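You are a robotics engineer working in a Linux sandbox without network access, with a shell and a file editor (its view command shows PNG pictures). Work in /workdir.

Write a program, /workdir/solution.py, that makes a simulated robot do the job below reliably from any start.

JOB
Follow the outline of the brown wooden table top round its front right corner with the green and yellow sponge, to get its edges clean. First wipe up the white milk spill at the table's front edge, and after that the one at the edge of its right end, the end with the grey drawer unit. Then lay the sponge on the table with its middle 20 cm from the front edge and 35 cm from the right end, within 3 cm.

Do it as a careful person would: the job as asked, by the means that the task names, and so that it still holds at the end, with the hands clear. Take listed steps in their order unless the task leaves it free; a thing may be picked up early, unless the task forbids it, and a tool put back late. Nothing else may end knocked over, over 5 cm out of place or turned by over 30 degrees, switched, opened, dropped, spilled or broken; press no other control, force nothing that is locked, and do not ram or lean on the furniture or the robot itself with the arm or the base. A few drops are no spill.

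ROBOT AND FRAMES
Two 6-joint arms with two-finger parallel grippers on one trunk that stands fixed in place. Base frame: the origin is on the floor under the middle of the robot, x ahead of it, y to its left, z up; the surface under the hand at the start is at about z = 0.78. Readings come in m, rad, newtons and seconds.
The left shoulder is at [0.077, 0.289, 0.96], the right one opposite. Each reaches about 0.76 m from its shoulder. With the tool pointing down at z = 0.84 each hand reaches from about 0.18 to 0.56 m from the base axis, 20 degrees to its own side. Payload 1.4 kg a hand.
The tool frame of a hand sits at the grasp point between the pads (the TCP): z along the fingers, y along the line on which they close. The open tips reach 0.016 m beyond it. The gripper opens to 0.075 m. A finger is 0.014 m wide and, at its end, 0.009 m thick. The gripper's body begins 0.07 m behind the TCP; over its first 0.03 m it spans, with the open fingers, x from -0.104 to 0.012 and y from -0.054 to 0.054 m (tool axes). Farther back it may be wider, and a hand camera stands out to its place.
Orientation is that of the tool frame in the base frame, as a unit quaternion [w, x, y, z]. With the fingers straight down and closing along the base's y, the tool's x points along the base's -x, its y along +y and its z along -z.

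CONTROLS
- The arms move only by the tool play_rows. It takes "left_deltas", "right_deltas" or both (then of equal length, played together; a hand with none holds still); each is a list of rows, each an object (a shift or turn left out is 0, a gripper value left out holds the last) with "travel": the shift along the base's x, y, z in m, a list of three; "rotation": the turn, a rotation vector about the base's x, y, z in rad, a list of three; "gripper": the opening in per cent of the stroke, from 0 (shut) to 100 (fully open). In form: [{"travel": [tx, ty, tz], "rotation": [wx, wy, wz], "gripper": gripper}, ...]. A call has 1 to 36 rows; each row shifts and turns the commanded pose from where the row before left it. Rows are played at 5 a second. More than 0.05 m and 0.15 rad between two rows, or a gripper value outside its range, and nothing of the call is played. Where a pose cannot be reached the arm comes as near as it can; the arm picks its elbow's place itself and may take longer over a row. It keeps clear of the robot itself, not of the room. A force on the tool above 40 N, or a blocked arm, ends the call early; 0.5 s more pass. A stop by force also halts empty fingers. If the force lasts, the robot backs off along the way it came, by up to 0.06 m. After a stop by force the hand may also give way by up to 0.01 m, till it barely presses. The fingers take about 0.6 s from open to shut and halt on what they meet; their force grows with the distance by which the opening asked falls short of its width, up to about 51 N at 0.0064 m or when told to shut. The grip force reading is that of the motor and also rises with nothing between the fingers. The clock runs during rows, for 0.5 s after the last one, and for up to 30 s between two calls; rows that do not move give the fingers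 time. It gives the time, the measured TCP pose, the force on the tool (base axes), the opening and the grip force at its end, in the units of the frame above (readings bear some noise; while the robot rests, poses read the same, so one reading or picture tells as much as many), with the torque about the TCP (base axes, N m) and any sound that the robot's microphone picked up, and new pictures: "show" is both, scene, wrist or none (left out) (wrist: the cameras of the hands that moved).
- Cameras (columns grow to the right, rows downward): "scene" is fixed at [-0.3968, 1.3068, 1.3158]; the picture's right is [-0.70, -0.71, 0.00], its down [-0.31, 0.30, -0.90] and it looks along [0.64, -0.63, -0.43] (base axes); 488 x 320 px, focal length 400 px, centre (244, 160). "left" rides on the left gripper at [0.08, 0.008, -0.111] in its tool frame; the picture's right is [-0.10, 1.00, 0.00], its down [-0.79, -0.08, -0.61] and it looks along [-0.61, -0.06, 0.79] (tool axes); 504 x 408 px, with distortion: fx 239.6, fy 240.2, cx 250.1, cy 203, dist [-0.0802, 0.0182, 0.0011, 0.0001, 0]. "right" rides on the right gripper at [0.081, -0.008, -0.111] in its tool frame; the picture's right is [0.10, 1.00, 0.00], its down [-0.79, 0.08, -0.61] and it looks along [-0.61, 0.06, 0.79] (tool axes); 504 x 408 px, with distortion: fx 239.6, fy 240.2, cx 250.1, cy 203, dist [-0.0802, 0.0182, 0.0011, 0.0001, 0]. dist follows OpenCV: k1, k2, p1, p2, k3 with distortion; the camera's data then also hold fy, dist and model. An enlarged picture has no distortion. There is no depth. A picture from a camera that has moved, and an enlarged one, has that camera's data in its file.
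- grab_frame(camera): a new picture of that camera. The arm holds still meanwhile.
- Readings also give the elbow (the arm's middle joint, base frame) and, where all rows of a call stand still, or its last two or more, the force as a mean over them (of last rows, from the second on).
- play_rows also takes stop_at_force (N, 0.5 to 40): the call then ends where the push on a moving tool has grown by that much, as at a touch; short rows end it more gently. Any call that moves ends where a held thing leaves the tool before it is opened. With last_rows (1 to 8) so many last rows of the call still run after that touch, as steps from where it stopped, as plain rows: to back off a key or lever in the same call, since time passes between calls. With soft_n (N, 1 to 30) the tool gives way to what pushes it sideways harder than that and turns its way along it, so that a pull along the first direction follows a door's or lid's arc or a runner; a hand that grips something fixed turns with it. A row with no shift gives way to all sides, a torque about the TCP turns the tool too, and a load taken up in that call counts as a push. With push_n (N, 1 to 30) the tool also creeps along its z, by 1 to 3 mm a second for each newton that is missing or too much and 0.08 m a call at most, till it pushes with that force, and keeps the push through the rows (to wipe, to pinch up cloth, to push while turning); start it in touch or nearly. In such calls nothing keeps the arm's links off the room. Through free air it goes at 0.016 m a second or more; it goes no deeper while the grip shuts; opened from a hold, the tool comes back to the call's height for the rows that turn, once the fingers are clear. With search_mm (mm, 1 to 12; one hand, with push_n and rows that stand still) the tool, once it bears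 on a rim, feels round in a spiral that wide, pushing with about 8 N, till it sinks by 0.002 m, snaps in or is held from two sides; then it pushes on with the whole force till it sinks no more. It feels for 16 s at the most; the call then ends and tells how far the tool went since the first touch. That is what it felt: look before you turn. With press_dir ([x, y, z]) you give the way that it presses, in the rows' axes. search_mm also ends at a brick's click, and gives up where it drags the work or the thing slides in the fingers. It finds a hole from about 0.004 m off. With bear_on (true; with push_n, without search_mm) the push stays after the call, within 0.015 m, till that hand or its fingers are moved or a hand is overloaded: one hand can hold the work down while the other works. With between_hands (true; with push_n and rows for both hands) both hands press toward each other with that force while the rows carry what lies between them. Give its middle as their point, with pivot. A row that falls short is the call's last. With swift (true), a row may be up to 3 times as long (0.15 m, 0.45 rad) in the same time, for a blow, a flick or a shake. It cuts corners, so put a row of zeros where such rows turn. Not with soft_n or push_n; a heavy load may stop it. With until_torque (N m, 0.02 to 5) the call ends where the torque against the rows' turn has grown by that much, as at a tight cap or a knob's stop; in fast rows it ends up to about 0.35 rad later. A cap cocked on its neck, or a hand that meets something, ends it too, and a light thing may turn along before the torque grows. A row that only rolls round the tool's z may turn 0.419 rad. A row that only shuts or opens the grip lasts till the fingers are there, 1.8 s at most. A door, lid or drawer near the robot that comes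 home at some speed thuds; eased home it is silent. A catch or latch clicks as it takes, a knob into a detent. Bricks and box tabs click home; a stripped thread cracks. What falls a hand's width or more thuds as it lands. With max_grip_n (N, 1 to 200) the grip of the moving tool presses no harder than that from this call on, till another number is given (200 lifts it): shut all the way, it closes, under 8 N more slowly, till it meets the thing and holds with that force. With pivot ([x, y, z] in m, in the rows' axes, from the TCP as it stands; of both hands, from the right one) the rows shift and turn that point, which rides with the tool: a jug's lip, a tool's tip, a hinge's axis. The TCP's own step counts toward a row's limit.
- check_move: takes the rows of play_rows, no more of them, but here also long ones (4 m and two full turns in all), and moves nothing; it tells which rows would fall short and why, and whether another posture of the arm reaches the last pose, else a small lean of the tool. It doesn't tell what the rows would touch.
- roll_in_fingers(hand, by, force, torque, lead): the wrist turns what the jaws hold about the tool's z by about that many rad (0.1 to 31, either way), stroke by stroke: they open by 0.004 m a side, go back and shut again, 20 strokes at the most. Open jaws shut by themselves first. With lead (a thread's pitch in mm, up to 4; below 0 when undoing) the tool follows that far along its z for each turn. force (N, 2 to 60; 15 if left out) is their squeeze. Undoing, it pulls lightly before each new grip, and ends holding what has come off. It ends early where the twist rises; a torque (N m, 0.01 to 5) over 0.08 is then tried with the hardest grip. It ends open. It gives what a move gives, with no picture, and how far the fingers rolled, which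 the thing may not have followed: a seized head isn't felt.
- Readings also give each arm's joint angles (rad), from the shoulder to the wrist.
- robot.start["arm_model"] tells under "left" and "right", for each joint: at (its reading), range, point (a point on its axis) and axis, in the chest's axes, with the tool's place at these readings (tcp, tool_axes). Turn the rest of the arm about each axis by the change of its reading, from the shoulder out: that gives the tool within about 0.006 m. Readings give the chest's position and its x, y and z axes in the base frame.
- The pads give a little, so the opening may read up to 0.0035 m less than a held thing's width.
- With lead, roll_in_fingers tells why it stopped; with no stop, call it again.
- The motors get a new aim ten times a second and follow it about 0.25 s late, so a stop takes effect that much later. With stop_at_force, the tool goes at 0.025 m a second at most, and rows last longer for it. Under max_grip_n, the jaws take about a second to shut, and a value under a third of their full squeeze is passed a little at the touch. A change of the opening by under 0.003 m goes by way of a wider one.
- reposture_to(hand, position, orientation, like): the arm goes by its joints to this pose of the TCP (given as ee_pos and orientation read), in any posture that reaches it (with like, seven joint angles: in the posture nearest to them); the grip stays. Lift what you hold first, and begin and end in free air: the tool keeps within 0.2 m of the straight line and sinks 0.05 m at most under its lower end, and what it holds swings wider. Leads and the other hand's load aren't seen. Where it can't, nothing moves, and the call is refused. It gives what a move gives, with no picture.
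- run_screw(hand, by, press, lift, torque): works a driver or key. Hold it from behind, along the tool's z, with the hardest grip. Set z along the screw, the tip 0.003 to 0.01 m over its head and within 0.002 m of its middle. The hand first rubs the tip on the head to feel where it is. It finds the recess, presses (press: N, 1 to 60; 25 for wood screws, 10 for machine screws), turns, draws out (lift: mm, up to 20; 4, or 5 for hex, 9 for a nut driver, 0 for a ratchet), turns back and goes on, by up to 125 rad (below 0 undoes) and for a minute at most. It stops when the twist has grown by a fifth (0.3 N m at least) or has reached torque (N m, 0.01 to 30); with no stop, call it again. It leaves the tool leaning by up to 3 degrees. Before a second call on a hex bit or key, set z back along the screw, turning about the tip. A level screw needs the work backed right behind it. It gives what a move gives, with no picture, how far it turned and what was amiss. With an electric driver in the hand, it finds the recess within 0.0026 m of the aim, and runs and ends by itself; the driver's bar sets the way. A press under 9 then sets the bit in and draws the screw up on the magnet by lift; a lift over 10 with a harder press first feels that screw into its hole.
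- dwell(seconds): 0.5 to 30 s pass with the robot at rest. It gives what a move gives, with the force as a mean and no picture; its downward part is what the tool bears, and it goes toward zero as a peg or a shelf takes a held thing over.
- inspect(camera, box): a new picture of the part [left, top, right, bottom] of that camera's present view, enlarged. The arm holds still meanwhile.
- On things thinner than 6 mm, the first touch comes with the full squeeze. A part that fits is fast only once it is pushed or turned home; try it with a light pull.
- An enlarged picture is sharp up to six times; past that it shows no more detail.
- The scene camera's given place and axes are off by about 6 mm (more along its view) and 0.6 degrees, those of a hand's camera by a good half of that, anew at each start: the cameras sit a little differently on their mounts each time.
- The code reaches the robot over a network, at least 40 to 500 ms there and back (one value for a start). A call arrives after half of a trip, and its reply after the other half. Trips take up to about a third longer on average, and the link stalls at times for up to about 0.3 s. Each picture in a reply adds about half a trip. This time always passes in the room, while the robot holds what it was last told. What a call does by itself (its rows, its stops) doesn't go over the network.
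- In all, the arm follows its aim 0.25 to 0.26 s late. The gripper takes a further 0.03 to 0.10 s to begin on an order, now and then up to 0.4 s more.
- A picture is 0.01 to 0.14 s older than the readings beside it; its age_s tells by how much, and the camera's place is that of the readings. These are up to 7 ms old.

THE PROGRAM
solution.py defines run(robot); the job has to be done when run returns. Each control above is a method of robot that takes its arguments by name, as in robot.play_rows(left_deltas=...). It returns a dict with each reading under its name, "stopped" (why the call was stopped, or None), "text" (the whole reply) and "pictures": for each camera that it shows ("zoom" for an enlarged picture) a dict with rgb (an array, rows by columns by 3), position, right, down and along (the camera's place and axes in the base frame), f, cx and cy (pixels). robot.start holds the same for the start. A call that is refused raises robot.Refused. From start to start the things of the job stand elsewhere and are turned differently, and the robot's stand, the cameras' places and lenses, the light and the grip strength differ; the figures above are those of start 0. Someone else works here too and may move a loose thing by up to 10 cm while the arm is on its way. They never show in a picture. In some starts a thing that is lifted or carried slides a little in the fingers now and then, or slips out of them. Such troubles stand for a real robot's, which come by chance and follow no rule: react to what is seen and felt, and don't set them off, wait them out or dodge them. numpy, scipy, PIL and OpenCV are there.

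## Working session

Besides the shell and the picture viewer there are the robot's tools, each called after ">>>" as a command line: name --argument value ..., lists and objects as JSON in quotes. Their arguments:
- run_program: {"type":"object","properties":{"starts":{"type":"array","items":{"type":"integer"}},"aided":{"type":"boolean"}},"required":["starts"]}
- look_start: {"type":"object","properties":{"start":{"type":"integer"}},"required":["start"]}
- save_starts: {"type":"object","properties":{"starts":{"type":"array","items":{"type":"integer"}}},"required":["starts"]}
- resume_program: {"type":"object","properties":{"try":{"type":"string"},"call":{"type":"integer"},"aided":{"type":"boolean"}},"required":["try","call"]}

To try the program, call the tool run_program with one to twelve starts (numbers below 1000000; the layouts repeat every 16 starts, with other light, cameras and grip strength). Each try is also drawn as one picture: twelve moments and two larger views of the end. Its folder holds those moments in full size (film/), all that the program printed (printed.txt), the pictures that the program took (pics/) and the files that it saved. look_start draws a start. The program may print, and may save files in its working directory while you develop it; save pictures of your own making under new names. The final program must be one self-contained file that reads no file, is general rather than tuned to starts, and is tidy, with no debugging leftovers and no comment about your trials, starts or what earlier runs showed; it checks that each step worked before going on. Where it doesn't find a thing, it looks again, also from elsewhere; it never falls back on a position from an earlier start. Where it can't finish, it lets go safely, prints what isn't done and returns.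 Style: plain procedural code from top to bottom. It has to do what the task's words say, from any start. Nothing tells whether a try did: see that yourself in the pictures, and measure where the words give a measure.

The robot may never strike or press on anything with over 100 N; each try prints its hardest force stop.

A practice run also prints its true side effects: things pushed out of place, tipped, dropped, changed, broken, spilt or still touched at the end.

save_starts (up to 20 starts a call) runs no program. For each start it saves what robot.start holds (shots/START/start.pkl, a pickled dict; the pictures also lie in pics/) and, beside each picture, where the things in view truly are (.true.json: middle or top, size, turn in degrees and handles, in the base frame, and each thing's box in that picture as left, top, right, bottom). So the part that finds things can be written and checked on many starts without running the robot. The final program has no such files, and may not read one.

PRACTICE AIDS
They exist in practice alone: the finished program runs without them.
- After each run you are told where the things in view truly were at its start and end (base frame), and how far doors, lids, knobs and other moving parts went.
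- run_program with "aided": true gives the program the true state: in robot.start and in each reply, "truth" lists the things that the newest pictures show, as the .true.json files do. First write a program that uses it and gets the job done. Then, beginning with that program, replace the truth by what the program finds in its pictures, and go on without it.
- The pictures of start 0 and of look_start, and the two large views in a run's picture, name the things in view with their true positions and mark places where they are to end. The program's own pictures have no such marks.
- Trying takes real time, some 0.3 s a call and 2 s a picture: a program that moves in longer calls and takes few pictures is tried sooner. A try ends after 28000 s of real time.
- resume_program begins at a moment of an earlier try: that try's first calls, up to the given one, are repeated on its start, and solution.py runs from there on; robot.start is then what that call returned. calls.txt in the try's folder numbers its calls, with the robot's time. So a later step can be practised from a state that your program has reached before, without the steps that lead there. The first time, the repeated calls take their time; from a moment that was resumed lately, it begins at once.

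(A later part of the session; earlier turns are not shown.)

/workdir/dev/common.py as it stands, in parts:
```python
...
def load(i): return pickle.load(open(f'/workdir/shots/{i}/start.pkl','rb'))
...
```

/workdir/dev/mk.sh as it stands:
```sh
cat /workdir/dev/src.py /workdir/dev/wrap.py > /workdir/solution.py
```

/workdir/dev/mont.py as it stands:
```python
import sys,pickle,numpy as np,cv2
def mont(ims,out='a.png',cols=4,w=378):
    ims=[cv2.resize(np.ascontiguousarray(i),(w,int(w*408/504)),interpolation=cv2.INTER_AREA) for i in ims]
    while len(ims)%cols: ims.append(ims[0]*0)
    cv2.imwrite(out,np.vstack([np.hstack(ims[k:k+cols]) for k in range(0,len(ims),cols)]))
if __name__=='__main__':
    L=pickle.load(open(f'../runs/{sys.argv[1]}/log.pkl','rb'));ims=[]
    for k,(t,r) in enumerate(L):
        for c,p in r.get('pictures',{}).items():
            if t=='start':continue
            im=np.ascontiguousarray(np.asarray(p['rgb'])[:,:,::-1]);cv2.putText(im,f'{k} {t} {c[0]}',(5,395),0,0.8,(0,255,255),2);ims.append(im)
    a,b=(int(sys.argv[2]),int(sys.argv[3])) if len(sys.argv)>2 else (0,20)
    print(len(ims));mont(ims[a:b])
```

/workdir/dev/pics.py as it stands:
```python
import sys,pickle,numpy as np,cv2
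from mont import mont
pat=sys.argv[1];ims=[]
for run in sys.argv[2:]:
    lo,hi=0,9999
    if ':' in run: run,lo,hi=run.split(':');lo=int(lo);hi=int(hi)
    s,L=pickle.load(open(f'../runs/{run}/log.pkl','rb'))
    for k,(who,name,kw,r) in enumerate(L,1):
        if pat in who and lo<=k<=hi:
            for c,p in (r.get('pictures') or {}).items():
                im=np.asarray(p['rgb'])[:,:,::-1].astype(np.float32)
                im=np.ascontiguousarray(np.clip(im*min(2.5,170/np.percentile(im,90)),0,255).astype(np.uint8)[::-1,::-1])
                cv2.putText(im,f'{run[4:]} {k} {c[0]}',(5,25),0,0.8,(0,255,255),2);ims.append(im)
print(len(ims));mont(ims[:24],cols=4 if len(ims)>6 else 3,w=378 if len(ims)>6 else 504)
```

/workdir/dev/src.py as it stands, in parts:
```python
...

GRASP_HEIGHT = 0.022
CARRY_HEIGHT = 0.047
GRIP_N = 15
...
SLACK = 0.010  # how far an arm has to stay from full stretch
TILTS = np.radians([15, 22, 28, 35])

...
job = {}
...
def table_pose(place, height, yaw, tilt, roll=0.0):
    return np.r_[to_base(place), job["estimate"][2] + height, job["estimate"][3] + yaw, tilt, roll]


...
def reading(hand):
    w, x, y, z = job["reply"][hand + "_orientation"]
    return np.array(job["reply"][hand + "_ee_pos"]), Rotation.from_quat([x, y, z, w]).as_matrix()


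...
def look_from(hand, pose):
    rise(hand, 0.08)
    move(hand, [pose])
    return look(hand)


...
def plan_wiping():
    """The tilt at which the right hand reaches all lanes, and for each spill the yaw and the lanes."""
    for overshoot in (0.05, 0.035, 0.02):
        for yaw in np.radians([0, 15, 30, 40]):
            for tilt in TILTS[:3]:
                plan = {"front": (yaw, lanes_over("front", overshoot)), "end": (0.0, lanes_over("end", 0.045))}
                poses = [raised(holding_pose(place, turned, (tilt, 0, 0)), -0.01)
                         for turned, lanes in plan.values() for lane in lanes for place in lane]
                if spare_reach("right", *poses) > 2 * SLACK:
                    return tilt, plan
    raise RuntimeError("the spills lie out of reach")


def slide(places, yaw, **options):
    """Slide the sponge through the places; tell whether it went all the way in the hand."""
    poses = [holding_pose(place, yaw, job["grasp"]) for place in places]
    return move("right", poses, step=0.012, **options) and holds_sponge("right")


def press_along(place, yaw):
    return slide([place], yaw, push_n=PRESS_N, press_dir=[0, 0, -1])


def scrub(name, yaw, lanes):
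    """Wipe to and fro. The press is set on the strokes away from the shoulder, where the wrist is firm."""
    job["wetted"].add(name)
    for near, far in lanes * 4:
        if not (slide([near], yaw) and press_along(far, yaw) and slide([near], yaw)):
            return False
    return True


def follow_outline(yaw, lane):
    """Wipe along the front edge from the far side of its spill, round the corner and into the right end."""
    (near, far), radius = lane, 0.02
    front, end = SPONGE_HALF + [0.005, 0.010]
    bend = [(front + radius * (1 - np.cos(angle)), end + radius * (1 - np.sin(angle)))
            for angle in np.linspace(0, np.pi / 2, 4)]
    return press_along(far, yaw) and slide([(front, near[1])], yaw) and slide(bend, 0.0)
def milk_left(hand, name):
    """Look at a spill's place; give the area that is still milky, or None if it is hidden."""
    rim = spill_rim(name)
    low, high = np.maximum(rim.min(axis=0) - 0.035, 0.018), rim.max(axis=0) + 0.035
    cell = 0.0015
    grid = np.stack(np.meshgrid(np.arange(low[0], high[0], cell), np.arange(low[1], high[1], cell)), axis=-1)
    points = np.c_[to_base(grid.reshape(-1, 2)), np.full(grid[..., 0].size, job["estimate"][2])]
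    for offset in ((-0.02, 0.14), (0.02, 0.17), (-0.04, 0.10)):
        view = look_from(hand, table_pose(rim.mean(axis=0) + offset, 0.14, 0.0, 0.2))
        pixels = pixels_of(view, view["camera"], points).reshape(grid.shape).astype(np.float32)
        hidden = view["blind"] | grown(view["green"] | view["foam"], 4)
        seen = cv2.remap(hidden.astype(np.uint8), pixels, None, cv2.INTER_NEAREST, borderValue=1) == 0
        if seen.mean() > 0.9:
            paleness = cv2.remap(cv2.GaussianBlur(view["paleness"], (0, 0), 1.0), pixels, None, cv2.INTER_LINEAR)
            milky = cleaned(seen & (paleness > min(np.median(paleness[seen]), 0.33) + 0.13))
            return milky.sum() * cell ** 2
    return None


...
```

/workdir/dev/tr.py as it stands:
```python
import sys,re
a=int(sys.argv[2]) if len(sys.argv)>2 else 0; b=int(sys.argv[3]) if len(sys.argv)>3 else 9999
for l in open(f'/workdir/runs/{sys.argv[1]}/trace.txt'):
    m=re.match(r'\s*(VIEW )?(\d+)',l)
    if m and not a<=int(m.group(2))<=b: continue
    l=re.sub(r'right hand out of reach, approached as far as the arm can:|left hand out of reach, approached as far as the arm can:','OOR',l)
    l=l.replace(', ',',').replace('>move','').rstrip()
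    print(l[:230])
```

View /workdir/dev/a.png

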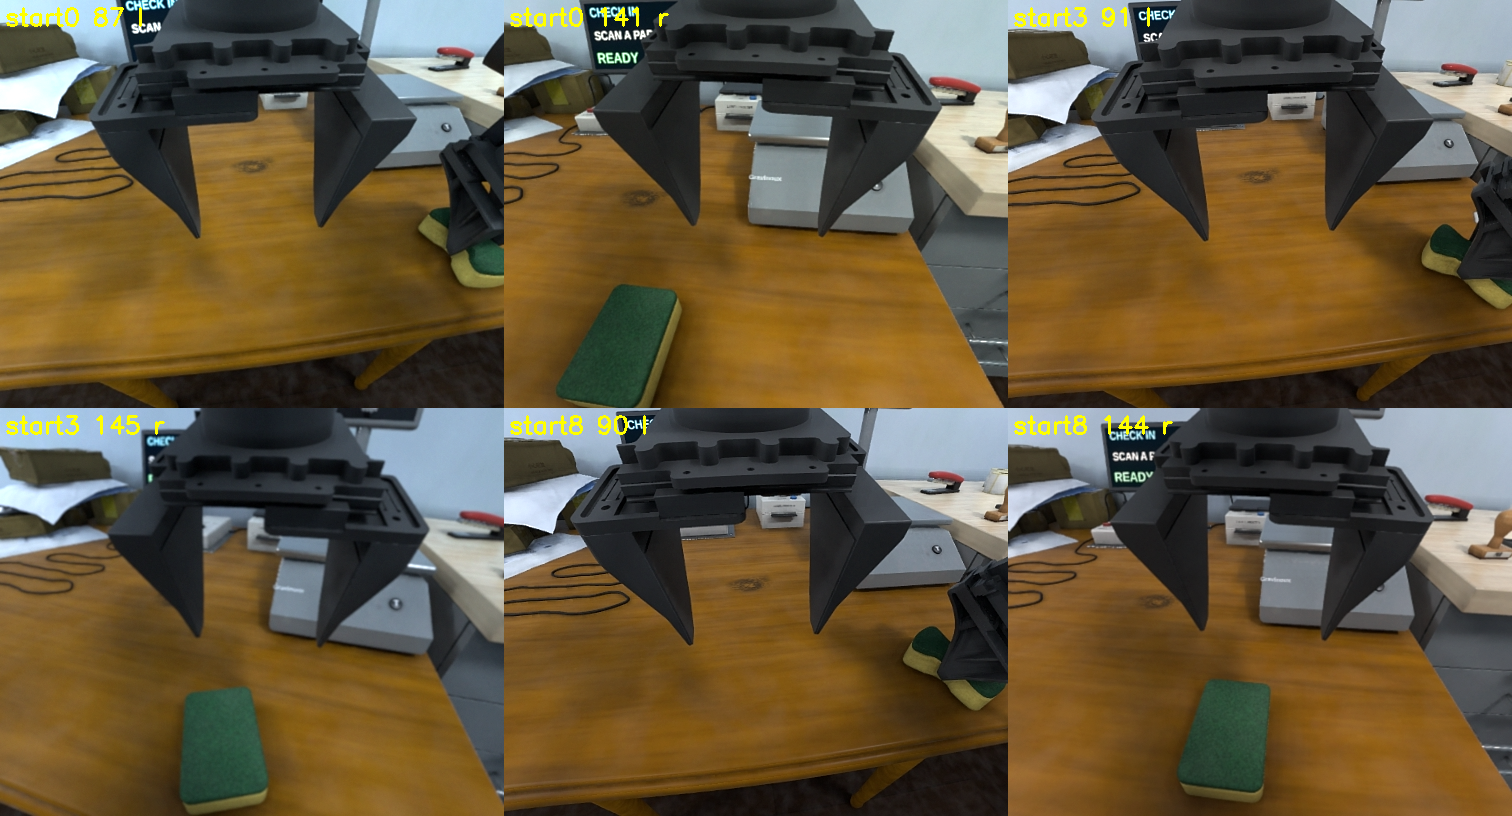

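```bash
cd /workdir/dev && python - <<'E'
s=open('src.py').read()
def rep(a,b):
    global s
    assert s.count(a)==1,a
    s=s.replace(a,b)
rep('GRASP_HEIGHT = 0.022\nCARRY_HEIGHT = 0.047','GRASP_HEIGHT = 0.024\nCARRY_HEIGHT = 0.050')
rep('np.radians([15, 22, 28, 35])','np.radians([10, 16, 22, 28, 35])')
rep('for tilt in TILTS[:3]:','for tilt in TILTS[:-1]:')
rep('''    for near, far in lanes * 4:
        if not (slide([near], yaw) and press_along(far, yaw) and slide([near], yaw)):
            return False
    return True
''','''    for near, far in lanes * 4:
        if not (slide([near], yaw) and press_along(far, yaw)):
            return False
        drift = reading("right")[0] - job["aim"]["right"][0]
        if not slide([near], yaw):
            return False
        # Pressing bends the arm aside; the lags of a stroke and its return cancel, and that bend is left.
        aim, axes = job["aim"]["right"]
        drift = (drift + reading("right")[0] - aim) / 2
        job["aim"]["right"] = aim + np.clip(drift, -0.015, 0.015) * [0.7, 0.7, 0], axes
    return True
''')
rep('''    for offset in ((-0.02, 0.14), (0.02, 0.17), (-0.04, 0.10)):
        view = look_from(hand, table_pose(rim.mean(axis=0) + offset, 0.14, 0.0, 0.2))
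''','''    beside = rim.mean(axis=0) + [0, 0.12 if hand == "left" else 0.03]
    for offset in ((0.0, 0.0), (0.02, 0.04), (-0.03, -0.02)):
        view = look_from(hand, table_pose(beside + offset, 0.14, 0.0, 0.25))
''')
open('src.py','w').write(s)
E
sh mk.sh
cat > sumr.py <<'E'
import sys,pickle,glob,re,numpy as np
for d in sorted(glob.glob(f'/workdir/runs/{sys.argv[1]}_*'),key=lambda x:int(x.split('start')[-1])):
    s,L=pickle.load(open(d+'/log.pkl','rb'))
    picks=[];odd=[];w={}
    for k,(who,name,kw,r) in enumerate(L,1):
        if name!='play_rows':continue
        h='left' if 'left_deltas' in kw else 'right'
        if kw[h+'_deltas'][0].get('gripper')==0: picks.append(f"{h[0]}{k}:{r[h+'_gripper_width']*1000:.0f}")
        ex=[l for l in r['text'].split('\n') if not l.startswith(('left_','right_','chest','time_s','left joints','right joints'))]
        if ex or r['stopped']: odd.append(f"   {k} {who[-45:]} {r['stopped']} {re.sub('hand out of reach, approached as far as the arm can','OOR',' '.join(ex))[:130]}")
    print(d.split('/')[-1],len(L),'picks',*picks,'| views',sum(n=='grab_frame' for _,n,_,_ in L))
    print(*odd[:8],sep='\n') if odd else None
E
```

```text
(no output)
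```

>>> run_program --starts '[1,2,4,6,7,9,10,11,12,13,14,15]' --aided true

```text
start 1: the program ran to its end; ended at 292 s after 170 calls; force stops 0; side effects: none; picture: runs/014_start1/film.png
truly, at the start (base frame, m): sponge middle [0.439, 0.214, 0.796]; table front strip top [0.457, 0.6, 0.78], turned -90.0 degrees; parcel scale tare button middle [0.626, -0.2, 0.844], slid to -0.0 (shut 0.0, open 0.002)
truly, at the end (base frame, m): sponge middle [0.528, 0.077, 0.796]; table front strip top [0.457, 0.6, 0.78], turned -90.0 degrees
truly, parts that move: parcel scale tare button slides from 0 (shut) to 2 (open) mm: -0 at the start, -0 to -0 on the way, -0 at the end; feed key slides from 0 (shut) to 3 (open) mm: -0 at the start, -0 to -0 on the way, -0 at the end; mode dial turns from -40 (shut) to 40 (open) degrees: -40 at the start, -40 to -40 on the way, -40 at the end
milk left at the front: 0.0 square cm
milk left at the end: 0.0 square cm
the sponge lies 0.2 cm from its place
done

start 2: the program ran to its end; ended at 291 s after 212 calls; force stops 0; side effects: sponge was laid on the spill, not wiped over it; picture: runs/014_start2/film.png
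truly, at the start (base frame, m): sponge middle [0.523, 0.257, 0.796]; table front strip top [0.507, 0.6, 0.78], turned -90.0 degrees
truly, at the end (base frame, m): sponge middle [0.476, 0.129, 0.796]; table front strip top [0.507, 0.6, 0.78], turned -90.0 degrees
truly, parts that move: parcel scale tare button slides from 0 (shut) to 2 (open) mm: -0 at the start, -0 to -0 on the way, -0 at the end
stopped: the sponge could not be picked up
not done: wiping up the spill at the front; wiping up the spill at the end; following the outline round the corner; laying the sponge in its place

start 4: the program ran to its end; ended at 254 s after 203 calls; force stops 0; side effects: sponge was laid on the spill, not wiped over it; picture: runs/014_start4/film.png
truly, at the start (base frame, m): sponge middle [0.524, 0.223, 0.796]; table front strip top [0.457, 0.6, 0.78], turned -90.0 degrees; parcel scale tare button middle [0.626, -0.2, 0.844], slid to -0.0 (shut 0.0, open 0.002)
truly, at the end (base frame, m): sponge middle [0.418, 0.132, 0.796]; table front strip top [0.457, 0.6, 0.78], turned -90.0 degrees; parcel scale tare button middle [0.626, -0.2, 0.844], slid to -0.0 (shut 0.0, open 0.002)
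truly, parts that move: parcel scale tare button slides from 0 (shut) to 2 (open) mm: -0 at the start, -0 to -0 on the way, -0 at the end; undo key slides from 0 (shut) to 3 (open) mm: -0 at the start, -0 to -0 on the way, -0 at the end; mode dial turns from -40 (shut) to 40 (open) degrees: -40 at the start, -40 to -40 on the way, -40 at the end; print key slides from 0 (shut) to 3 (open) mm: -0 at the start, -0 to -0 on the way, -0 at the end
stopped: the sponge could not be picked up
not done: wiping up the spill at the front; wiping up the spill at the end; following the outline round the corner; laying the sponge in its place

start 6: the program ran to its end; ended at 127 s after 93 calls; force stops 0; side effects: sponge was dropped, not set down; sponge was laid on the spill, not wiped over it; picture: runs/014_start6/film.png
truly, at the start (base frame, m): sponge middle [0.56, 0.115, 0.796]; table front strip top [0.507, 0.6, 0.78], turned -90.0 degrees; parcel scale tare button middle [0.676, -0.2, 0.844], slid to -0.0 (shut 0.0, open 0.002)
truly, at the end (base frame, m): sponge middle [0.394, 0.365, 0.796]; table front strip top [0.507, 0.6, 0.78], turned -90.0 degrees
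truly, parts that move: parcel scale tare button slides from 0 (shut) to 2 (open) mm: -0 at the start, -0 to -0 on the way, -0 at the end
stopped: the sponge was not found
not done: wiping up the spill at the front; wiping up the spill at the end; following the outline round the corner; laying the sponge in its place

start 7: the program ran to its end; ended at 310 s after 173 calls; force stops 0; side effects: none; picture: runs/014_start7/film.png
truly, at the start (base frame, m): sponge middle [0.396, 0.225, 0.796]; table front strip top [0.407, 0.6, 0.78], turned -90.0 degrees; parcel scale middle [0.695, -0.14, 0.97], turned -90.0 degrees
truly, at the end (base frame, m): sponge middle [0.481, 0.077, 0.796]; table front strip top [0.407, 0.6, 0.78], turned -90.0 degrees; rubber stamp middle [0.66, -0.41, 0.909], turned -80.0 degrees; ink pad middle [0.68, -0.55, 0.878], turned -90.0 degrees
truly, parts that move: parcel scale tare button slides from 0 (shut) to 2 (open) mm: -0 at the start, -0 to -0 on the way, -0 at the end; feed key slides from 0 (shut) to 3 (open) mm: -0 at the start, -0 to -0 on the way, -0 at the end
milk left at the front: 0.0 square cm
milk left at the end: 0.0 square cm
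the sponge lies 0.3 cm from its place
done

start 9: the program ran to its end; ended at 297 s after 177 calls; force stops 0; side effects: none; picture: runs/014_start9/film.png
truly, at the start (base frame, m): sponge middle [0.513, 0.282, 0.796]; table front strip top [0.457, 0.6, 0.78], turned -90.0 degrees
truly, at the end (base frame, m): sponge middle [0.532, 0.08, 0.796]; table front strip top [0.457, 0.6, 0.78], turned -90.0 degrees; rubber stamp middle [0.71, -0.41, 0.909], turned -80.0 degrees
truly, parts that move: parcel scale tare button slides from 0 (shut) to 2 (open) mm: -0 at the start, -0 to -0 on the way, -0 at the end; undo key slides from 0 (shut) to 3 (open) mm: -0 at the start, -0 to -0 on the way, -0 at the end; print key slides from 0 (shut) to 3 (open) mm: -0 at the start, -0 to -0 on the way, -0 at the end; mode dial turns from -40 (shut) to 40 (open) degrees: -40 at the start, -40 to -40 on the way, -40 at the end; feed key slides from 0 (shut) to 3 (open) mm: -0 at the start, -0 to -0 on the way, -0 at the end
milk left at the front: 0.0 square cm
milk left at the end: 0.0 square cm
the sponge lies 0.4 cm from its place
done

start 10: the program ran to its end; ended at 118 s after 90 calls; force stops 0; side effects: sponge on the floor; sponge was dropped, not set down; sponge was laid on the spill, not wiped over it; picture: runs/014_start10/film.png
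truly, at the start (base frame, m): sponge middle [0.598, 0.152, 0.796]; table front strip top [0.507, 0.55, 0.78], turned -90.0 degrees
truly, at the end (base frame, m): sponge middle [0.363, 0.389, 0.016]; table front strip top [0.507, 0.55, 0.78], turned -90.0 degrees
truly, parts that move: parcel scale tare button slides from 0 (shut) to 2 (open) mm: -0 at the start, -0 to -0 on the way, -0 at the end; undo key slides from 0 (shut) to 3 (open) mm: -0 at the start, -0 to -0 on the way, -0 at the end; mode dial turns from -40 (shut) to 40 (open) degrees: -40 at the start, -40 to -40 on the way, -40 at the end; terminal power switch turns from -12 (shut) to 12 (open) degrees: 12 at the start, 12 to 12 on the way, 12 at the end
stopped: the sponge was not found
not done: wiping up the spill at the front; wiping up the spill at the end; following the outline round the corner; laying the sponge in its place

start 11: the program ran to its end; ended at 300 s after 170 calls; force stops 0; side effects: none; picture: runs/014_start11/film.png
truly, at the start (base frame, m): sponge middle [0.435, 0.181, 0.796]; table front strip top [0.407, 0.6, 0.78], turned -90.0 degrees
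truly, at the end (base frame, m): sponge middle [0.479, 0.079, 0.796]; table front strip top [0.407, 0.6, 0.78], turned -90.0 degrees; rubber stamp middle [0.66, -0.41, 0.909], turned -80.0 degrees; ink pad middle [0.68, -0.55, 0.878], turned -90.0 degrees
truly, parts that move: parcel scale tare button slides from 0 (shut) to 2 (open) mm: -0 at the start, -0 to -0 on the way, -0 at the end; feed key slides from 0 (shut) to 3 (open) mm: -0 at the start, -0 to -0 on the way, -0 at the end
milk left at the front: 0.0 square cm
milk left at the end: 0.0 square cm
the sponge lies 0.2 cm from its place
done

start 12: the program ran to its end; ended at 313 s after 171 calls; force stops 0; side effects: none; picture: runs/014_start12/film.png
truly, at the start (base frame, m): sponge middle [0.439, 0.175, 0.796]; table front strip top [0.407, 0.6, 0.78], turned -90.0 degrees; parcel scale tare button middle [0.576, -0.2, 0.844], slid to -0.0 (shut 0.0, open 0.002)
truly, at the end (base frame, m): sponge middle [0.48, 0.075, 0.796]; table front strip top [0.407, 0.6, 0.78], turned -90.0 degrees; rubber stamp middle [0.66, -0.41, 0.909], turned -80.0 degrees
truly, parts that move: parcel scale tare button slides from 0 (shut) to 2 (open) mm: -0 at the start, -0 to -0 on the way, -0 at the end; feed key slides from 0 (shut) to 3 (open) mm: -0 at the start, -0 to -0 on the way, -0 at the end
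milk left at the front: 0.0 square cm
milk left at the end: 0.0 square cm
the sponge lies 0.4 cm from its place
done

start 13: the program ran to its end; ended at 300 s after 171 calls; force stops 0; side effects: none; picture: runs/014_start13/film.png
truly, at the start (base frame, m): sponge middle [0.392, 0.25, 0.796]; table front strip top [0.457, 0.65, 0.78], turned -90.0 degrees; parcel scale tare button middle [0.626, -0.15, 0.844], slid to -0.0 (shut 0.0, open 0.002)
truly, at the end (base frame, m): sponge middle [0.53, 0.13, 0.796]; table front strip top [0.457, 0.65, 0.78], turned -90.0 degrees
truly, parts that move: parcel scale tare button slides from 0 (shut) to 2 (open) mm: -0 at the start, -0 to -0 on the way, -0 at the end; feed key slides from 0 (shut) to 3 (open) mm: -0 at the start, -0 to -0 on the way, -0 at the end; mode dial turns from -40 (shut) to 40 (open) degrees: -40 at the start, -40 to -40 on the way, -40 at the end
milk left at the front: 0.0 square cm
milk left at the end: 0.0 square cm
the sponge lies 0.5 cm from its place
done

start 14: the program ran to its end; ended at 311 s after 223 calls; force stops 0; side effects: sponge was laid on the spill, not wiped over it; picture: runs/014_start14/film.png
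truly, at the start (base frame, m): sponge middle [0.435, 0.237, 0.796]; table front strip top [0.507, 0.55, 0.78], turned -90.0 degrees
truly, at the end (base frame, m): sponge middle [0.471, 0.079, 0.796]; table front strip top [0.507, 0.55, 0.78], turned -90.0 degrees
truly, parts that move: parcel scale tare button slides from 0 (shut) to 2 (open) mm: -0 at the start, -0 to -0 on the way, -0 at the end
stopped: the sponge could not be picked up
not done: wiping up the spill at the front; wiping up the spill at the end; following the outline round the corner; laying the sponge in its place

start 15: the program ran to its end; ended at 285 s after 171 calls; force stops 0; side effects: none; picture: runs/014_start15/film.png
truly, at the start (base frame, m): sponge middle [0.522, 0.3, 0.796]; table front strip top [0.457, 0.65, 0.78], turned -90.0 degrees; parcel scale tare button middle [0.626, -0.15, 0.844], slid to -0.0 (shut 0.0, open 0.002)
truly, at the end (base frame, m): sponge middle [0.531, 0.13, 0.796]; table front strip top [0.457, 0.65, 0.78], turned -90.0 degrees
truly, parts that move: parcel scale tare button slides from 0 (shut) to 2 (open) mm: -0 at the start, -0 to -0 on the way, -0 at the end; undo key slides from 0 (shut) to 3 (open) mm: -0 at the start, -0 to -0 on the way, -0 at the end; print key slides from 0 (shut) to 3 (open) mm: -0 at the start, -0 to -0 on the way, -0 at the end; mode dial turns from -40 (shut) to 40 (open) degrees: -40 at the start, -40 to -40 on the way, -40 at the end; feed key slides from 0 (shut) to 3 (open) mm: -0 at the start, -0 to -0 on the way, -0 at the end
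milk left at the front: 0.0 square cm
milk left at the end: 0.0 square cm
the sponge lies 0.3 cm from its place
done
```

```bash
cd /workdir/dev && python sumr.py 014; python tr.py 014_start2 17 62 | cut -c1-200;  python tr.py 014_start6 17 50 | cut -c1-200
```

```text
014_start1 170 picks l32:38 r56:40 l158:40 | views 19
014_start2 212 picks l32:37 l57:41 l81:39 l105:41 l129:41 l155:39 l176:41 l201:38 | views 37
014_start4 203 picks l30:41 l53:41 l76:41 l99:41 l124:39 l146:41 l170:40 l192:41 | views 37
014_start6 93 picks l34:36 l58:40 | views 21
   90 ipe_spills>fetch>search_sponge>look_from>move None heard: thud
014_start7 173 picks l32:40 r57:39 l161:41 | views 19
014_start9 177 picks l32:40 r59:42 l165:40 | views 19
014_start10 90 picks l32:36 l55:41 | views 21
   87 ipe_spills>fetch>search_sponge>look_from>move None heard: thud
014_start11 170 picks l30:40 r57:36 l158:38 | views 19
014_start12 171 picks l30:41 r57:39 l159:40 | views 19
014_start13 171 picks l32:40 r57:37 l160:39 | views 20
014_start14 223 picks l33:40 l61:34 l88:40 l112:40 l137:40 l161:42 l186:36 l212:40 | views 37
014_start15 171 picks l30:39 r56:36 l159:42 | views 19
   VIEW 17 left 0.4s table [0.3765,-0.2698,0.7797,0.0007] sp True ([0.5203,0.2578,2.5226],[0.1442,0.5275]) true [0.523,0.257,0.796] 0.812
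18 26.7 wipe_spills>fetch>pick_up>set_fingers l 2 err [0,1,-5] p [0.3723,0.1517,0.9936] F [-0.2,-0.2,-1.7] w 0.0748 0.0
19 29.1 wipe_spills>fetch>pick_up l 8 err [-4,2,2] p [0.4831,0.2782,0.8798] F [-7.1,0.2,-1.1] w 0.0748 0.0
   VIEW 21 left 0.2s table [0.3767,-0.2703,0.7796,-0.0021] sp True ([0.5213,0.2598,2.518],[0.1436,0.5304]) true [0.523,0.257,0.796] 0.812
22 32.4 wipe_spills>fetch>pick_up l 4 err [-1,3,2] p [0.5155,0.2625,0.8463] F [-11.4,1.3,-1.2] w 0.0748 0.1
23 33.3 wipe_spills>fetch>pick_up>settle l 1 err [0,-1,1] p [0.5168,0.2589,0.8446] F [-5.7,1.0,-1.5] w 0.0748 0.0
   VIEW 25 left 0.3s table [0.3767,-0.2704,0.7795,-0.0041] sp True ([0.5215,0.2582,2.5181],[0.1426,0.5292]) true [0.523,0.257,0.796] 0.812
26 36.9 wipe_spills>fetch>pick_up l 5 err [5,-1,4] p [0.5217,0.2574,0.8087] F [-0.6,1.2,1.5] w 0.0748 0.1
27 37.8 wipe_spills>fetch>pick_up>settle l 1 err [-1,-1,-3] p [0.5159,0.2578,0.8017] F [6.3,0.6,1.6] w 0.0748 0.0
28 38.7 wipe_spills>fetch>pick_up>settle l 1 err [-2,0,-3] p [0.5148,0.2582,0.8014] F [-2.6,0.6,0.2] w 0.0748 0.1
29 39.7 wipe_spills>fetch>pick_up>settle l 1 err [0,0,1] p [0.5174,0.2582,0.8054] F [3.8,-0.1,-0.6] w 0.0748 0.1
   VIEW 31 left 0.2s table [0.3766,-0.2703,0.7797,-0.0056] sp True ([0.5241,0.259,-0.6222],[0.1446,0.5301]) true [0.523,0.257,0.796] 0.812
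32 46.2 wipe_spills>fetch>pick_up>set_fingers l 2 err [1,0,2] p [0.5184,0.2588,0.8068] F [4.3,0.2,1.9] w 0.0374 9.2
33 50.2 wipe_spills>fetch>set_aside>carry>rise l 2 err [-3,0,-8] p [0.5148,0.259,0.8228] F [-0.9,-0.5,-1.8] w 0.0351 9.3
34 51.1 wipe_spills>fetch>set_aside>carry>rise>settle l 1 err [1,0,0] p [0.5188,0.2585,0.8308] F [1.5,0.0,-1.3] w 0.0351 9.4
35 53.5 wipe_spills>fetch>set_aside>carry l 8 err [2,0,2] p [0.4599,0.1311,0.8327] F [1.3,-0.6,-1.0] w 0.0351 8.8
36 55.0 wipe_spills>fetch>set_aside>carry l 4 err [5,-2,14] p [0.4626,0.1294,0.8189] F [-0.3,-0.1,1.9] w 0.0351 9.4
37 55.9 wipe_spills>fetch>set_aside>let_go l 1 err [4,0,11] p [0.4666,0.1293,0.816] F [-3.2,1.8,0.6] w 0.0351 9.2
38 57.2 wipe_spills>fetch>set_aside>let_go>set_fingers l 2 err [5,-1,11] p [0.4679,0.1288,0.8152] F [0.8,0.1,0.8] w 0.075 0.1
39 58.7 wipe_spills>fetch>set_aside>let_go>rise l 4 err [0,2,-2] p [0.468,0.1306,0.8488] F [1.8,-1.1,-2.2] w 0.075 0.1
40 59.9 wipe_spills>fetch>set_aside>let_go l 2 err [5,-1,5] p [0.4327,0.1304,0.8941] F [5.9,-1.7,-0.2] w 0.075 0.0
   VIEW 42 left 0.2s table [0.3767,-0.2699,0.7795,-0.0064] sp True ([0.4754,0.128,3.1445],[0.0961,0.3986]) true [0.475,0.129,0.796] 0.812
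43 62.9 wipe_spills>fetch>pick_up>set_fingers l 2 err [5,-1,5] p [0.4325,0.1304,0.894] F [5.2,-2.4,0.0] w 0.075 0.1
44 63.8 wipe_spills>fetch>pick_up l 1 err [0,-1,10] p [0.4344,0.1293,0.8899] F [-8.1,3.8,-1.2] w 0.075 0.0
45 64.7 wipe_spills>fetch>pick_up>settle l 1 err [0,0,0] p [0.4344,0.1303,0.8795] F [-1.0,-1.1,-0.2] w 0.075 0.0
   VIEW 47 left 0.2s table [0.3768,-0.2696,0.7794,-0.006] sp True ([0.476,0.1284,0.0005],[0.0967,0.3986]) true [0.475,0.129,0.796] 0.812
48 68.0 wipe_spills>fetch>pick_up l 4 err [1,1,0] p [0.4713,0.131,0.845] F [-6.2,2.5,-0.4] w 0.075 0.0
   VIEW 50 left 0.2s table [0.377,-0.2693,0.7792,-0.0056] sp True ([0.4758,0.1287,3.1415],[0.0965,0.3985]) true [0.475,0.129,0.796] 0.812
51 71.6 wipe_spills>fetch>pick_up l 5 err [5,-1,4] p [0.476,0.1294,0.81] F [-0.2,-0.5,1.9] w 0.075 0.1
52 72.5 wipe_spills>fetch>pick_up>settle l 1 err [0,1,-3] p [0.4713,0.1311,0.8029] F [5.8,-3.6,0.5] w 0.075 0.1
53 73.4 wipe_spills>fetch>pick_up>settle l 1 err [-1,1,-4] p [0.4701,0.1311,0.8018] F [-1.4,0.7,1.0] w 0.075 0.0
54 74.3 wipe_spills>fetch>pick_up>settle l 1 err [-2,0,-3] p [0.4685,0.1309,0.8022] F [-0.9,-0.3,-0.4] w 0.075 0.0
   VIEW 56 left 0.2s table [0.3772,-0.2687,0.778,-0.0057] sp True ([0.4745,0.1291,0.001],[0.0951,0.3984]) true [0.475,0.129,0.796] 0.812
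57 79.9 wipe_spills>fetch>pick_up>set_fingers l 2 err [-2,-1,-1] p [0.4692,0.13,0.8044] F [6.0,-3.4,0.0] w 0.0406 9.2
58 83.9 wipe_spills>fetch>set_aside>carry>rise l 2 err [-6,2,-11] p [0.4632,0.1317,0.821] F [0.1,0.5,-1.3] w 0.0381 8.9
59 84.8 wipe_spills>fetch>set_aside>carry>rise>settle l 1 err [0,0,2] p [0.4689,0.1305,0.8334] F [-2.4,0.8,-3.7] w 0.0381 9.6
60 85.7 wipe_spills>fetch>set_aside>carry l 1 err [4,1,6] p [0.4636,0.1327,0.8374] F [9.5,-3.8,-0.8] w 0.0381 9.2
61 86.6 wipe_spills>fetch>set_aside>carry>settle l 1 err [-1,0,-1] p [0.4593,0.1323,0.8301] F [-1.9,1.0,-0.8] w 0.0381 9.3
62 88.2 wipe_spills>fetch>set_aside>carry l 4 err [3,-1,9] p [0.4628,0.1306,0.8143] F [-0.6,-0.1,1.3] w 0.0381 8.9
END table [0.3773,-0.2672,0.7774,-0.0046] {'front': [0.0647,0.2992],'end': [0.1508,0.0734]}
END left [0.3,0.0,1.1,-2.5,0.9,-2.7] [0.8,-2.0,-0.1,5.6,-0.2,0.3]
END right [0.3,0.2,0.2,-1.5,1.0,-0.6] [1.5,2.5,-0.2,7.3,1.9,-2.9]
   VIEW 17 left 0.4s table [0.374,-0.2711,0.7805,-0.0091] sp True ([0.5585,0.1134,2.2046],[0.181,0.3862]) true [0.56,0.115,0.796] 0.812
18 24.8 survey>look_from l 4 err [0,0,-7] p [0.3742,0.1519,0.9921] F [3.3,-1.6,-0.3] w 0.0751 0.1
   VIEW 20 left 0.2s table [0.3749,-0.2713,0.7804,-0.0064] sp True ([0.5586,0.1148,-0.9301],[0.1812,0.3872]) true [0.56,0.115,0.796] 0.812
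21 27.8 wipe_spills>fetch>pick_up>set_fingers l 2 err [1,0,-7] p [0.3745,0.1522,0.9923] F [1.0,-1.0,-1.4] w 0.0751 0.1
22 30.5 wipe_spills>fetch>pick_up l 9 err [-1,1,3] p [0.5338,0.145,0.8808] F [-8.8,2.0,-1.1] w 0.0751 0.1
   VIEW 24 left 0.3s table [0.3778,-0.2704,0.781,0.0028] sp True ([0.5571,0.1184,2.2335],[0.1804,0.3883]) true [0.56,0.115,0.796] 0.812
25 33.7 wipe_spills>fetch>pick_up l 4 err [-3,2,4] p [0.5537,0.1238,0.8467] F [1.0,0.2,0.4] w 0.0751 0.0
26 34.5 wipe_spills>fetch>pick_up>settle l 1 err [0,-1,0] p [0.5561,0.1214,0.843] F [-12.1,4.0,-0.1] w 0.0751 0.0
   VIEW 28 left 0.2s table [0.3781,-0.2708,0.781,0.0021] sp True ([0.5583,0.1165,2.2203],[0.1811,0.3869]) true [0.56,0.115,0.796] 0.812
29 37.9 wipe_spills>fetch>pick_up l 5 err [5,-2,5] p [0.5619,0.1185,0.8088] F [-4.2,1.4,1.9] w 0.0751 0.1
30 38.8 wipe_spills>fetch>pick_up>settle l 1 err [-1,1,-4] p [0.5567,0.1212,0.8001] F [-11.0,2.6,0.5] w 0.0751 0.1
31 39.7 wipe_spills>fetch>pick_up>settle l 1 err [-1,0,-2] p [0.5568,0.1207,0.8026] F [4.6,-1.4,0.8] w 0.0751 0.0
   VIEW 33 left 0.2s table [0.3783,-0.2705,0.7812,0.002] sp True ([0.5587,0.1177,2.2295],[0.1811,0.3878]) true [0.56,0.115,0.796] 0.812
34 45.8 wipe_spills>fetch>pick_up>set_fingers l 2 err [1,0,0] p [0.558,0.1204,0.8043] F [-1.0,0.9,1.2] w 0.0364 9.3
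35 49.6 wipe_spills>fetch>set_aside>carry>rise l 2 err [-3,1,-11] p [0.5553,0.1215,0.819] F [-0.9,0.8,-1.7] w 0.035 9.1
36 50.5 wipe_spills>fetch>set_aside>carry>rise>settle l 1 err [0,0,-2] p [0.5579,0.12,0.8286] F [2.6,0.4,-2.0] w 0.035 9.5
37 53.2 wipe_spills>fetch>set_aside>carry l 10 err [2,-1,2] p [0.4596,0.134,0.8321] F [6.5,-2.5,-0.8] w 0.035 9.0
38 54.6 wipe_spills>fetch>set_aside>carry l 4 err [3,-2,12] p [0.4608,0.1333,0.8163] F [1.6,0.3,2.7] w 0.035 8.8
39 55.4 wipe_spills>fetch>set_aside>let_go l 1 err [1,-1,11] p [0.4622,0.1323,0.8144] F [-3.8,2.6,1.2] w 0.035 9.2
40 56.7 wipe_spills>fetch>set_aside>let_go>set_fingers l 2 err [3,-2,11] p [0.4634,0.131,0.815] F [0.3,1.1,0.6] w 0.0753 0.0
41 58.2 wipe_spills>fetch>set_aside>let_go>rise l 4 err [-1,0,0] p [0.4628,0.1307,0.8502] F [0.4,0.5,-2.4] w 0.0753 0.1
42 59.2 wipe_spills>fetch>set_aside>let_go l 2 err [6,-3,5] p [0.4288,0.1279,0.8956] F [7.0,-2.7,1.5] w 0.0753 0.1
   VIEW 44 left 0.2s table [0.3784,-0.2708,0.7813,0.002] sp True ([0.4702,0.1261,3.1547],[0.0925,0.3967]) true [0.472,0.129,0.796] 0.812
45 61.9 wipe_spills>fetch>pick_up>set_fingers l 2 err [6,-3,5] p [0.4284,0.1279,0.8952] F [3.3,-1.2,-0.5] w 0.0753 0.1
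46 63.2 wipe_spills>fetch>pick_up l 3 err [1,-2,10] p [0.4314,0.1298,0.8898] F [-7.7,3.4,-1.4] w 0.0753 0.1
47 64.1 wipe_spills>fetch>pick_up>settle l 1 err [2,-1,3] p [0.4328,0.1301,0.883] F [0.0,-0.2,2.3] w 0.0753 0.1
   VIEW 49 left 0.4s table [0.3787,-0.2708,0.7818,0.0023] sp True ([0.471,0.1261,0.0054],[0.0932,0.3967]) true [0.472,0.129,0.796] 0.812
50 67.3 wipe_spills>fetch>pick_up l 4 err [-3,0,0] p [0.4632,0.1321,0.8455] F [-9.4,3.0,-0.6] w 0.0753 0.1
END table [0.3783,-0.2714,0.78,-0.0019] {'front': [0.0653,0.2988],'end': [0.1515,0.073]}
END left [0.5,0.1,0.1,-1.5,1.0,2.3] [-0.3,-2.1,0.5,3.2,1.0,3.7]
END right [-0.3,0.2,0.0,-0.2,0.4,-0.9] [-1.5,1.9,1.1,-1.8,-2.3,1.2]
```

```bash
cd /workdir/dev && python tr.py 014_start6 56 93 | cut -c1-170; python tr.py 014_start10 55 72 | cut -c1-170; python pics.py '' 014_start6:56:72 014_start10:53:68
```

```text
   VIEW 57 left 0.2s table [0.3792,-0.2706,0.7804,0.0006] sp True ([0.471,0.126,-0.0014],[0.0921,0.3966]) true [0.472,0.129,0.796] 0.812
58 77.7 wipe_spills>fetch>pick_up>set_fingers l 2 err [-1,-1,-2] p [0.4653,0.1317,0.8038] F [-6.6,2.8,1.9] w 0.0404 9.4
59 82.2 wipe_spills>fetch>set_aside>carry>rise l 2 err [-4,2,-15] p [0.461,0.1334,0.817] F [0.0,-0.1,-1.6] w 0.038 8.6
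60 83.0 wipe_spills>fetch>set_aside>carry>rise>settle l 1 err [-1,-1,-1] p [0.4639,0.131,0.8312] F [-5.4,2.7,-2.8] w 0.038 9.2
61 84.7 wipe_spills>fetch>set_aside>carry l 5 err [1,-4,2] p [0.4588,0.1316,0.8341] F [0.3,0.4,-2.1] w 0.038 9.2
62 85.5 wipe_spills>fetch>set_aside>carry>settle l 1 err [2,0,1] p [0.4592,0.1355,0.8333] F [4.5,-1.9,-1.3] w 0.038 9.0
63 86.9 wipe_spills>fetch>set_aside>carry l 4 err [2,0,13] p [0.4599,0.1355,0.8189] F [-3.8,0.8,1.6] w 0.038 9.8
64 87.8 wipe_spills>fetch>set_aside>let_go l 1 err [0,1,8] p [0.4604,0.1364,0.8144] F [-0.5,-0.5,0.4] w 0.038 9.3
65 89.0 wipe_spills>fetch>set_aside>let_go>set_fingers l 2 err [1,1,9] p [0.4608,0.137,0.8145] F [1.1,-0.7,0.8] w 0.0749 0.0
66 90.4 wipe_spills>fetch>set_aside>let_go>rise l 4 err [-2,2,-2] p [0.4584,0.1387,0.8502] F [1.9,-1.4,-2.9] w 0.0749 0.1
67 91.5 wipe_spills>fetch>set_aside>let_go l 2 err [3,2,5] p [0.4252,0.1249,0.8955] F [8.4,-3.1,1.1] w 0.0749 0.1
   VIEW 69 left 0.1s table [0.3792,-0.2709,0.7804,-0.0001] sp False ([0.4664,0.1297,0.408],[0.0871,0.4006]) true [0.442,0.115,0.856] 0.884
70 95.9 wipe_spills>fetch>search_sponge>look_from l 11 err [1,4,5] p [0.3802,0.1737,0.9456] F [3.8,-2.4,0.4] w 0.0749 0.0
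   VIEW 72 left 0.2s table [0.3795,-0.2714,0.78,0.0001] sp False None true [0.391,0.155,0.913] 0.939
73 99.0 wipe_spills>fetch>search_sponge>look_from l 5 err [-1,2,5] p [0.4021,0.1864,1.0061] F [-6.5,1.8,-4.1] w 0.0749 0.1
   VIEW 75 left 0.2s table [0.3793,-0.2716,0.7798,-0.0003] sp False None true [0.416,0.173,0.974] 0.997
76 101.8 wipe_spills>fetch>search_sponge>look_from l 3 err [-2,4,11] p [0.4912,0.1884,1.0113] F [-11.8,3.4,-5.2] w 0.0749 0.2
   VIEW 78 left 0.1s table [0.3793,-0.2716,0.7799,-0.0003] sp False None true [0.504,0.177,0.98] 1.003
79 105.3 wipe_spills>fetch>search_sponge>look_from l 7 err [0,2,5] p [0.4236,0.3533,1.0057] F [8.1,0.9,2.8] w 0.0749 0.0
   VIEW 81 left 0.1s table [0.3793,-0.2716,0.7799,-0.0002] sp False None true [0.435,0.346,0.974] 0.997
82 108.9 wipe_spills>fetch>search_sponge>go_to_rest l 7 err [4,5,7] p [0.2498,0.424,0.9786] F [-1.3,0.1,-1.1] w 0.0749 0.1
83 111.9 wipe_spills>fetch>search_sponge>look_from r 11 err [-2,-2,1] p [0.4025,-0.1229,1.0032] F [-7.4,-4.5,-4.5] w 0.0751 0.0
   VIEW 85 right 0.2s table [0.379,-0.2708,0.7797,-0.0009] sp False None true [0.258,0.418,0.942] 0.97
86 115.0 wipe_spills>fetch>search_sponge>look_from r 5 err [-1,-2,4] p [0.4537,-0.0231,1.0067] F [-9.7,-8.0,-6.2] w 0.0751 0.1
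   VIEW 88 right 0.2s table [0.3783,-0.2714,0.78,-0.0018] sp False None true [0.258,0.418,0.942] 0.97
89 120.2 wipe_spills>fetch>search_sponge>go_to_rest r 15 err [4,-4,2] p [0.2522,-0.4027,0.9733] F [1.9,0.4,1.5] w 0.0751 0.1
90 123.0 wipe_spills>fetch>search_sponge>look_from l 10 err [-1,5,9] p [0.5206,0.3374,1.01] F [-1.3,-0.1,-0.2] w 0.0749 0.1 ['heard: thud']
   VIEW 92 left 0.1s table [0.3783,-0.2714,0.78,-0.0019] sp False None true [0.394,0.365,0.796] 0.812
93 127.2 withdraw>go_to_rest l 10 err [4,4,6] p [0.25,0.4239,0.977] F [4.6,3.0,4.1] w 0.0749 0.2
END table [0.3783,-0.2714,0.78,-0.0019] {'front': [0.0653,0.2988],'end': [0.1515,0.073]}
END left [0.5,0.1,0.1,-1.5,1.0,2.3] [-0.3,-2.1,0.5,3.2,1.0,3.7]
END right [-0.3,0.2,0.0,-0.2,0.4,-0.9] [-1.5,1.9,1.1,-1.8,-2.3,1.2]
55 71.1 wipe_spills>fetch>pick_up>set_fingers l 2 err [-2,1,-4] p [0.4619,0.074,0.8052] F [-0.7,0.0,1.8] w 0.041 9.3
56 75.0 wipe_spills>fetch>set_aside>carry>rise l 2 err [-7,3,-16] p [0.455,0.0774,0.8186] F [-0.5,0.6,-2.0] w 0.0382 8.8
57 75.8 wipe_spills>fetch>set_aside>carry>rise>settle l 1 err [0,1,1] p [0.4612,0.0747,0.8353] F [6.1,-3.9,-1.8] w 0.0381 9.2
58 77.4 wipe_spills>fetch>set_aside>carry l 5 err [3,-3,2] p [0.4627,0.0763,0.837] F [6.4,-4.6,-0.4] w 0.0381 9.2
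59 78.2 wipe_spills>fetch>set_aside>carry>settle l 1 err [0,1,2] p [0.4605,0.0802,0.8363] F [1.9,-1.3,0.1] w 0.0381 8.9
60 79.6 wipe_spills>fetch>set_aside>carry l 4 err [2,-1,12] p [0.4626,0.0783,0.8209] F [-3.4,2.1,1.5] w 0.0381 9.5
61 80.4 wipe_spills>fetch>set_aside>let_go l 1 err [1,0,8] p [0.4634,0.0783,0.8169] F [-2.8,2.4,0.6] w 0.0381 9.1
62 81.6 wipe_spills>fetch>set_aside>let_go>set_fingers l 2 err [2,0,8] p [0.4644,0.078,0.8167] F [2.0,-0.3,1.1] w 0.0747 0.1
63 83.0 wipe_spills>fetch>set_aside>let_go>rise l 4 err [-4,4,-4] p [0.4603,0.082,0.851] F [-0.1,-0.7,-1.6] w 0.0747 0.1
64 84.0 wipe_spills>fetch>set_aside>let_go l 2 err [2,3,-1] p [0.4249,0.0683,0.8899] F [-0.2,1.3,-1.8] w 0.0747 0.0
   VIEW 66 left 0.1s table [0.3718,-0.3163,0.7799,0.0054] sp False ([0.4567,0.0834,0.4133],[0.087,0.3992]) true [0.439,0.065,0.848] 0.875
67 88.4 wipe_spills>fetch>search_sponge>look_from l 12 err [0,2,2] p [0.3814,0.1237,0.9475] F [2.6,-3.2,0.3] w 0.0747 0.0
   VIEW 69 left 0.1s table [0.3719,-0.3164,0.7798,0.0054] sp False None true [0.388,0.113,0.911] 0.933
70 91.6 wipe_spills>fetch>search_sponge>look_from l 6 err [-1,1,6] p [0.4019,0.1299,1.0113] F [-5.1,0.6,-3.2] w 0.0747 0.0
   VIEW 72 left 0.2s table [0.3713,-0.317,0.7798,0.0042] sp False None true [0.412,0.122,0.974] 0.997
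END table [0.3704,-0.3175,0.7802,0.0026] {'front': [0.0654,0.2988],'end': [0.1519,0.0723]}
END left [-0.1,0.2,0.4,0.9,0.1,-0.6] [0.7,0.5,1.0,-2.5,-1.0,1.3]
END right [0.4,-0.2,0.1,0.4,0.6,-0.3] [1.7,3.0,1.0,-0.1,4.8,-2.8]
5
```

View /workdir/dev/a.png

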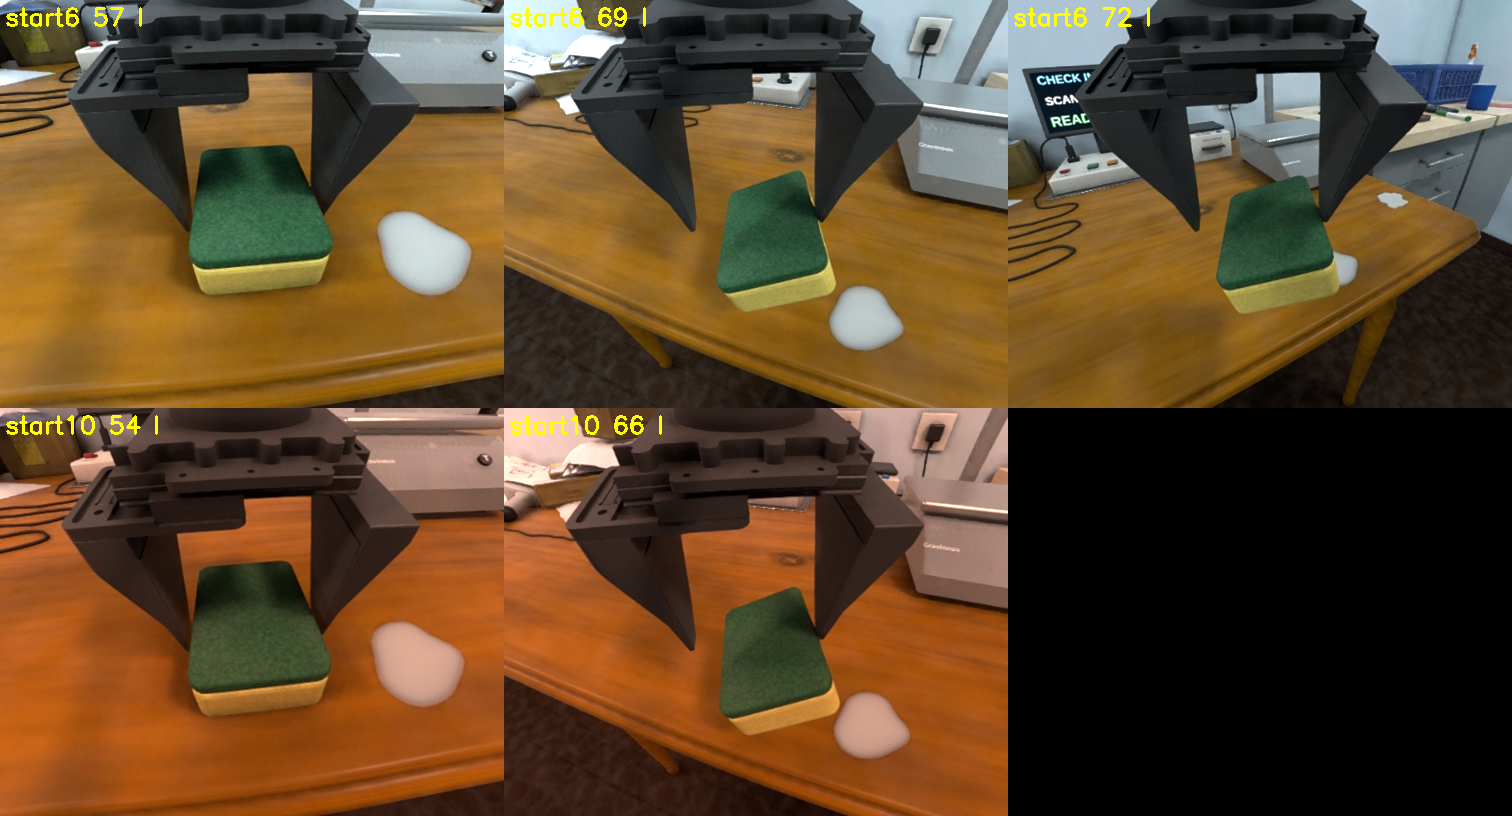

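```bash
cd /workdir && cat > solution.py <<'E'
import numpy as np, cv2
def run(robot):
    ims=[]
    def shot(tag):
        r=robot.inspect(camera='left',box=[130,70,370,265])
        z=np.ascontiguousarray(cv2.resize(np.asarray(r['pictures']['zoom']['rgb'])[::-1,::-1,::-1],(480,390),interpolation=cv2.INTER_AREA))
        cv2.putText(z,tag,(5,25),0,0.8,(0,255,255),2);ims.append(z)
        print(tag,[ (a['centre'],a['top_z']) for a in r.get('truth',[]) if a['name']=='sponge'])
    def p(rows,**k):
        r=robot.play_rows(left_deltas=rows,**k);print(r['left_ee_pos'],r['left_gripper_width'],r['left_contact_force'])
    shot('held')
    p([{'gripper':100},{}],max_grip_n=15);shot('open')
    robot.dwell(seconds=2);shot('wait')
    p([{'travel':[0,0,0.01]}]*3);shot('up')
    p([{'travel':[0,0,0.01]}]*2);shot('up2')
    p([{'travel':[0,0,-0.01]}]*6);shot('down')
    cv2.imwrite('res.png',np.vstack([np.hstack(ims[:3]),np.hstack(ims[3:])]))
E
```

```text
(no output)
```

>>> resume_program --try "014_start6" --call 64 --aided true

```text
start 6: the program ran to its end; ended at 96 s after 11 calls; force stops 0; side effects: sponge is still touched; sponge was laid on the spill, not wiped over it; picture: runs/015_start6/film.png
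truly, at the start (base frame, m): sponge middle [0.56, 0.115, 0.796]; table front strip top [0.507, 0.6, 0.78], turned -90.0 degrees; parcel scale tare button middle [0.676, -0.2, 0.844], slid to -0.0 (shut 0.0, open 0.002)
truly, at the end (base frame, m): sponge middle [0.479, 0.116, 0.797]; parcel scale tare button middle [0.676, -0.2, 0.844], slid to -0.0 (shut 0.0, open 0.002); parcel scale middle [0.795, -0.14, 0.97], turned -90.0 degrees
truly, parts that move: parcel scale tare button slides from 0 (shut) to 2 (open) mm: -0 at the start, -0 to -0 on the way, -0 at the end
held [([0.467, 0.135, 0.804], 0.823)]
[0.4602, 0.1363, 0.8119] 0.0748 [3.0, -1.7, 0.7]
open [([0.467, 0.134, 0.796], 0.812)]
wait [([0.467, 0.134, 0.796], 0.812)]
[0.4571, 0.1381, 0.834] 0.0748 [4.2, -2.8, -2.6]
up [([0.469, 0.131, 0.801], 0.822)]
[0.4568, 0.1383, 0.8547] 0.0748 [-0.6, -0.8, -3.0]
up2 [([0.476, 0.12, 0.801], 0.821)]
[0.4658, 0.1337, 0.8174] 0.0748 [1.8, -0.6, 4.3]
down [([0.479, 0.116, 0.797], 0.817)]
```

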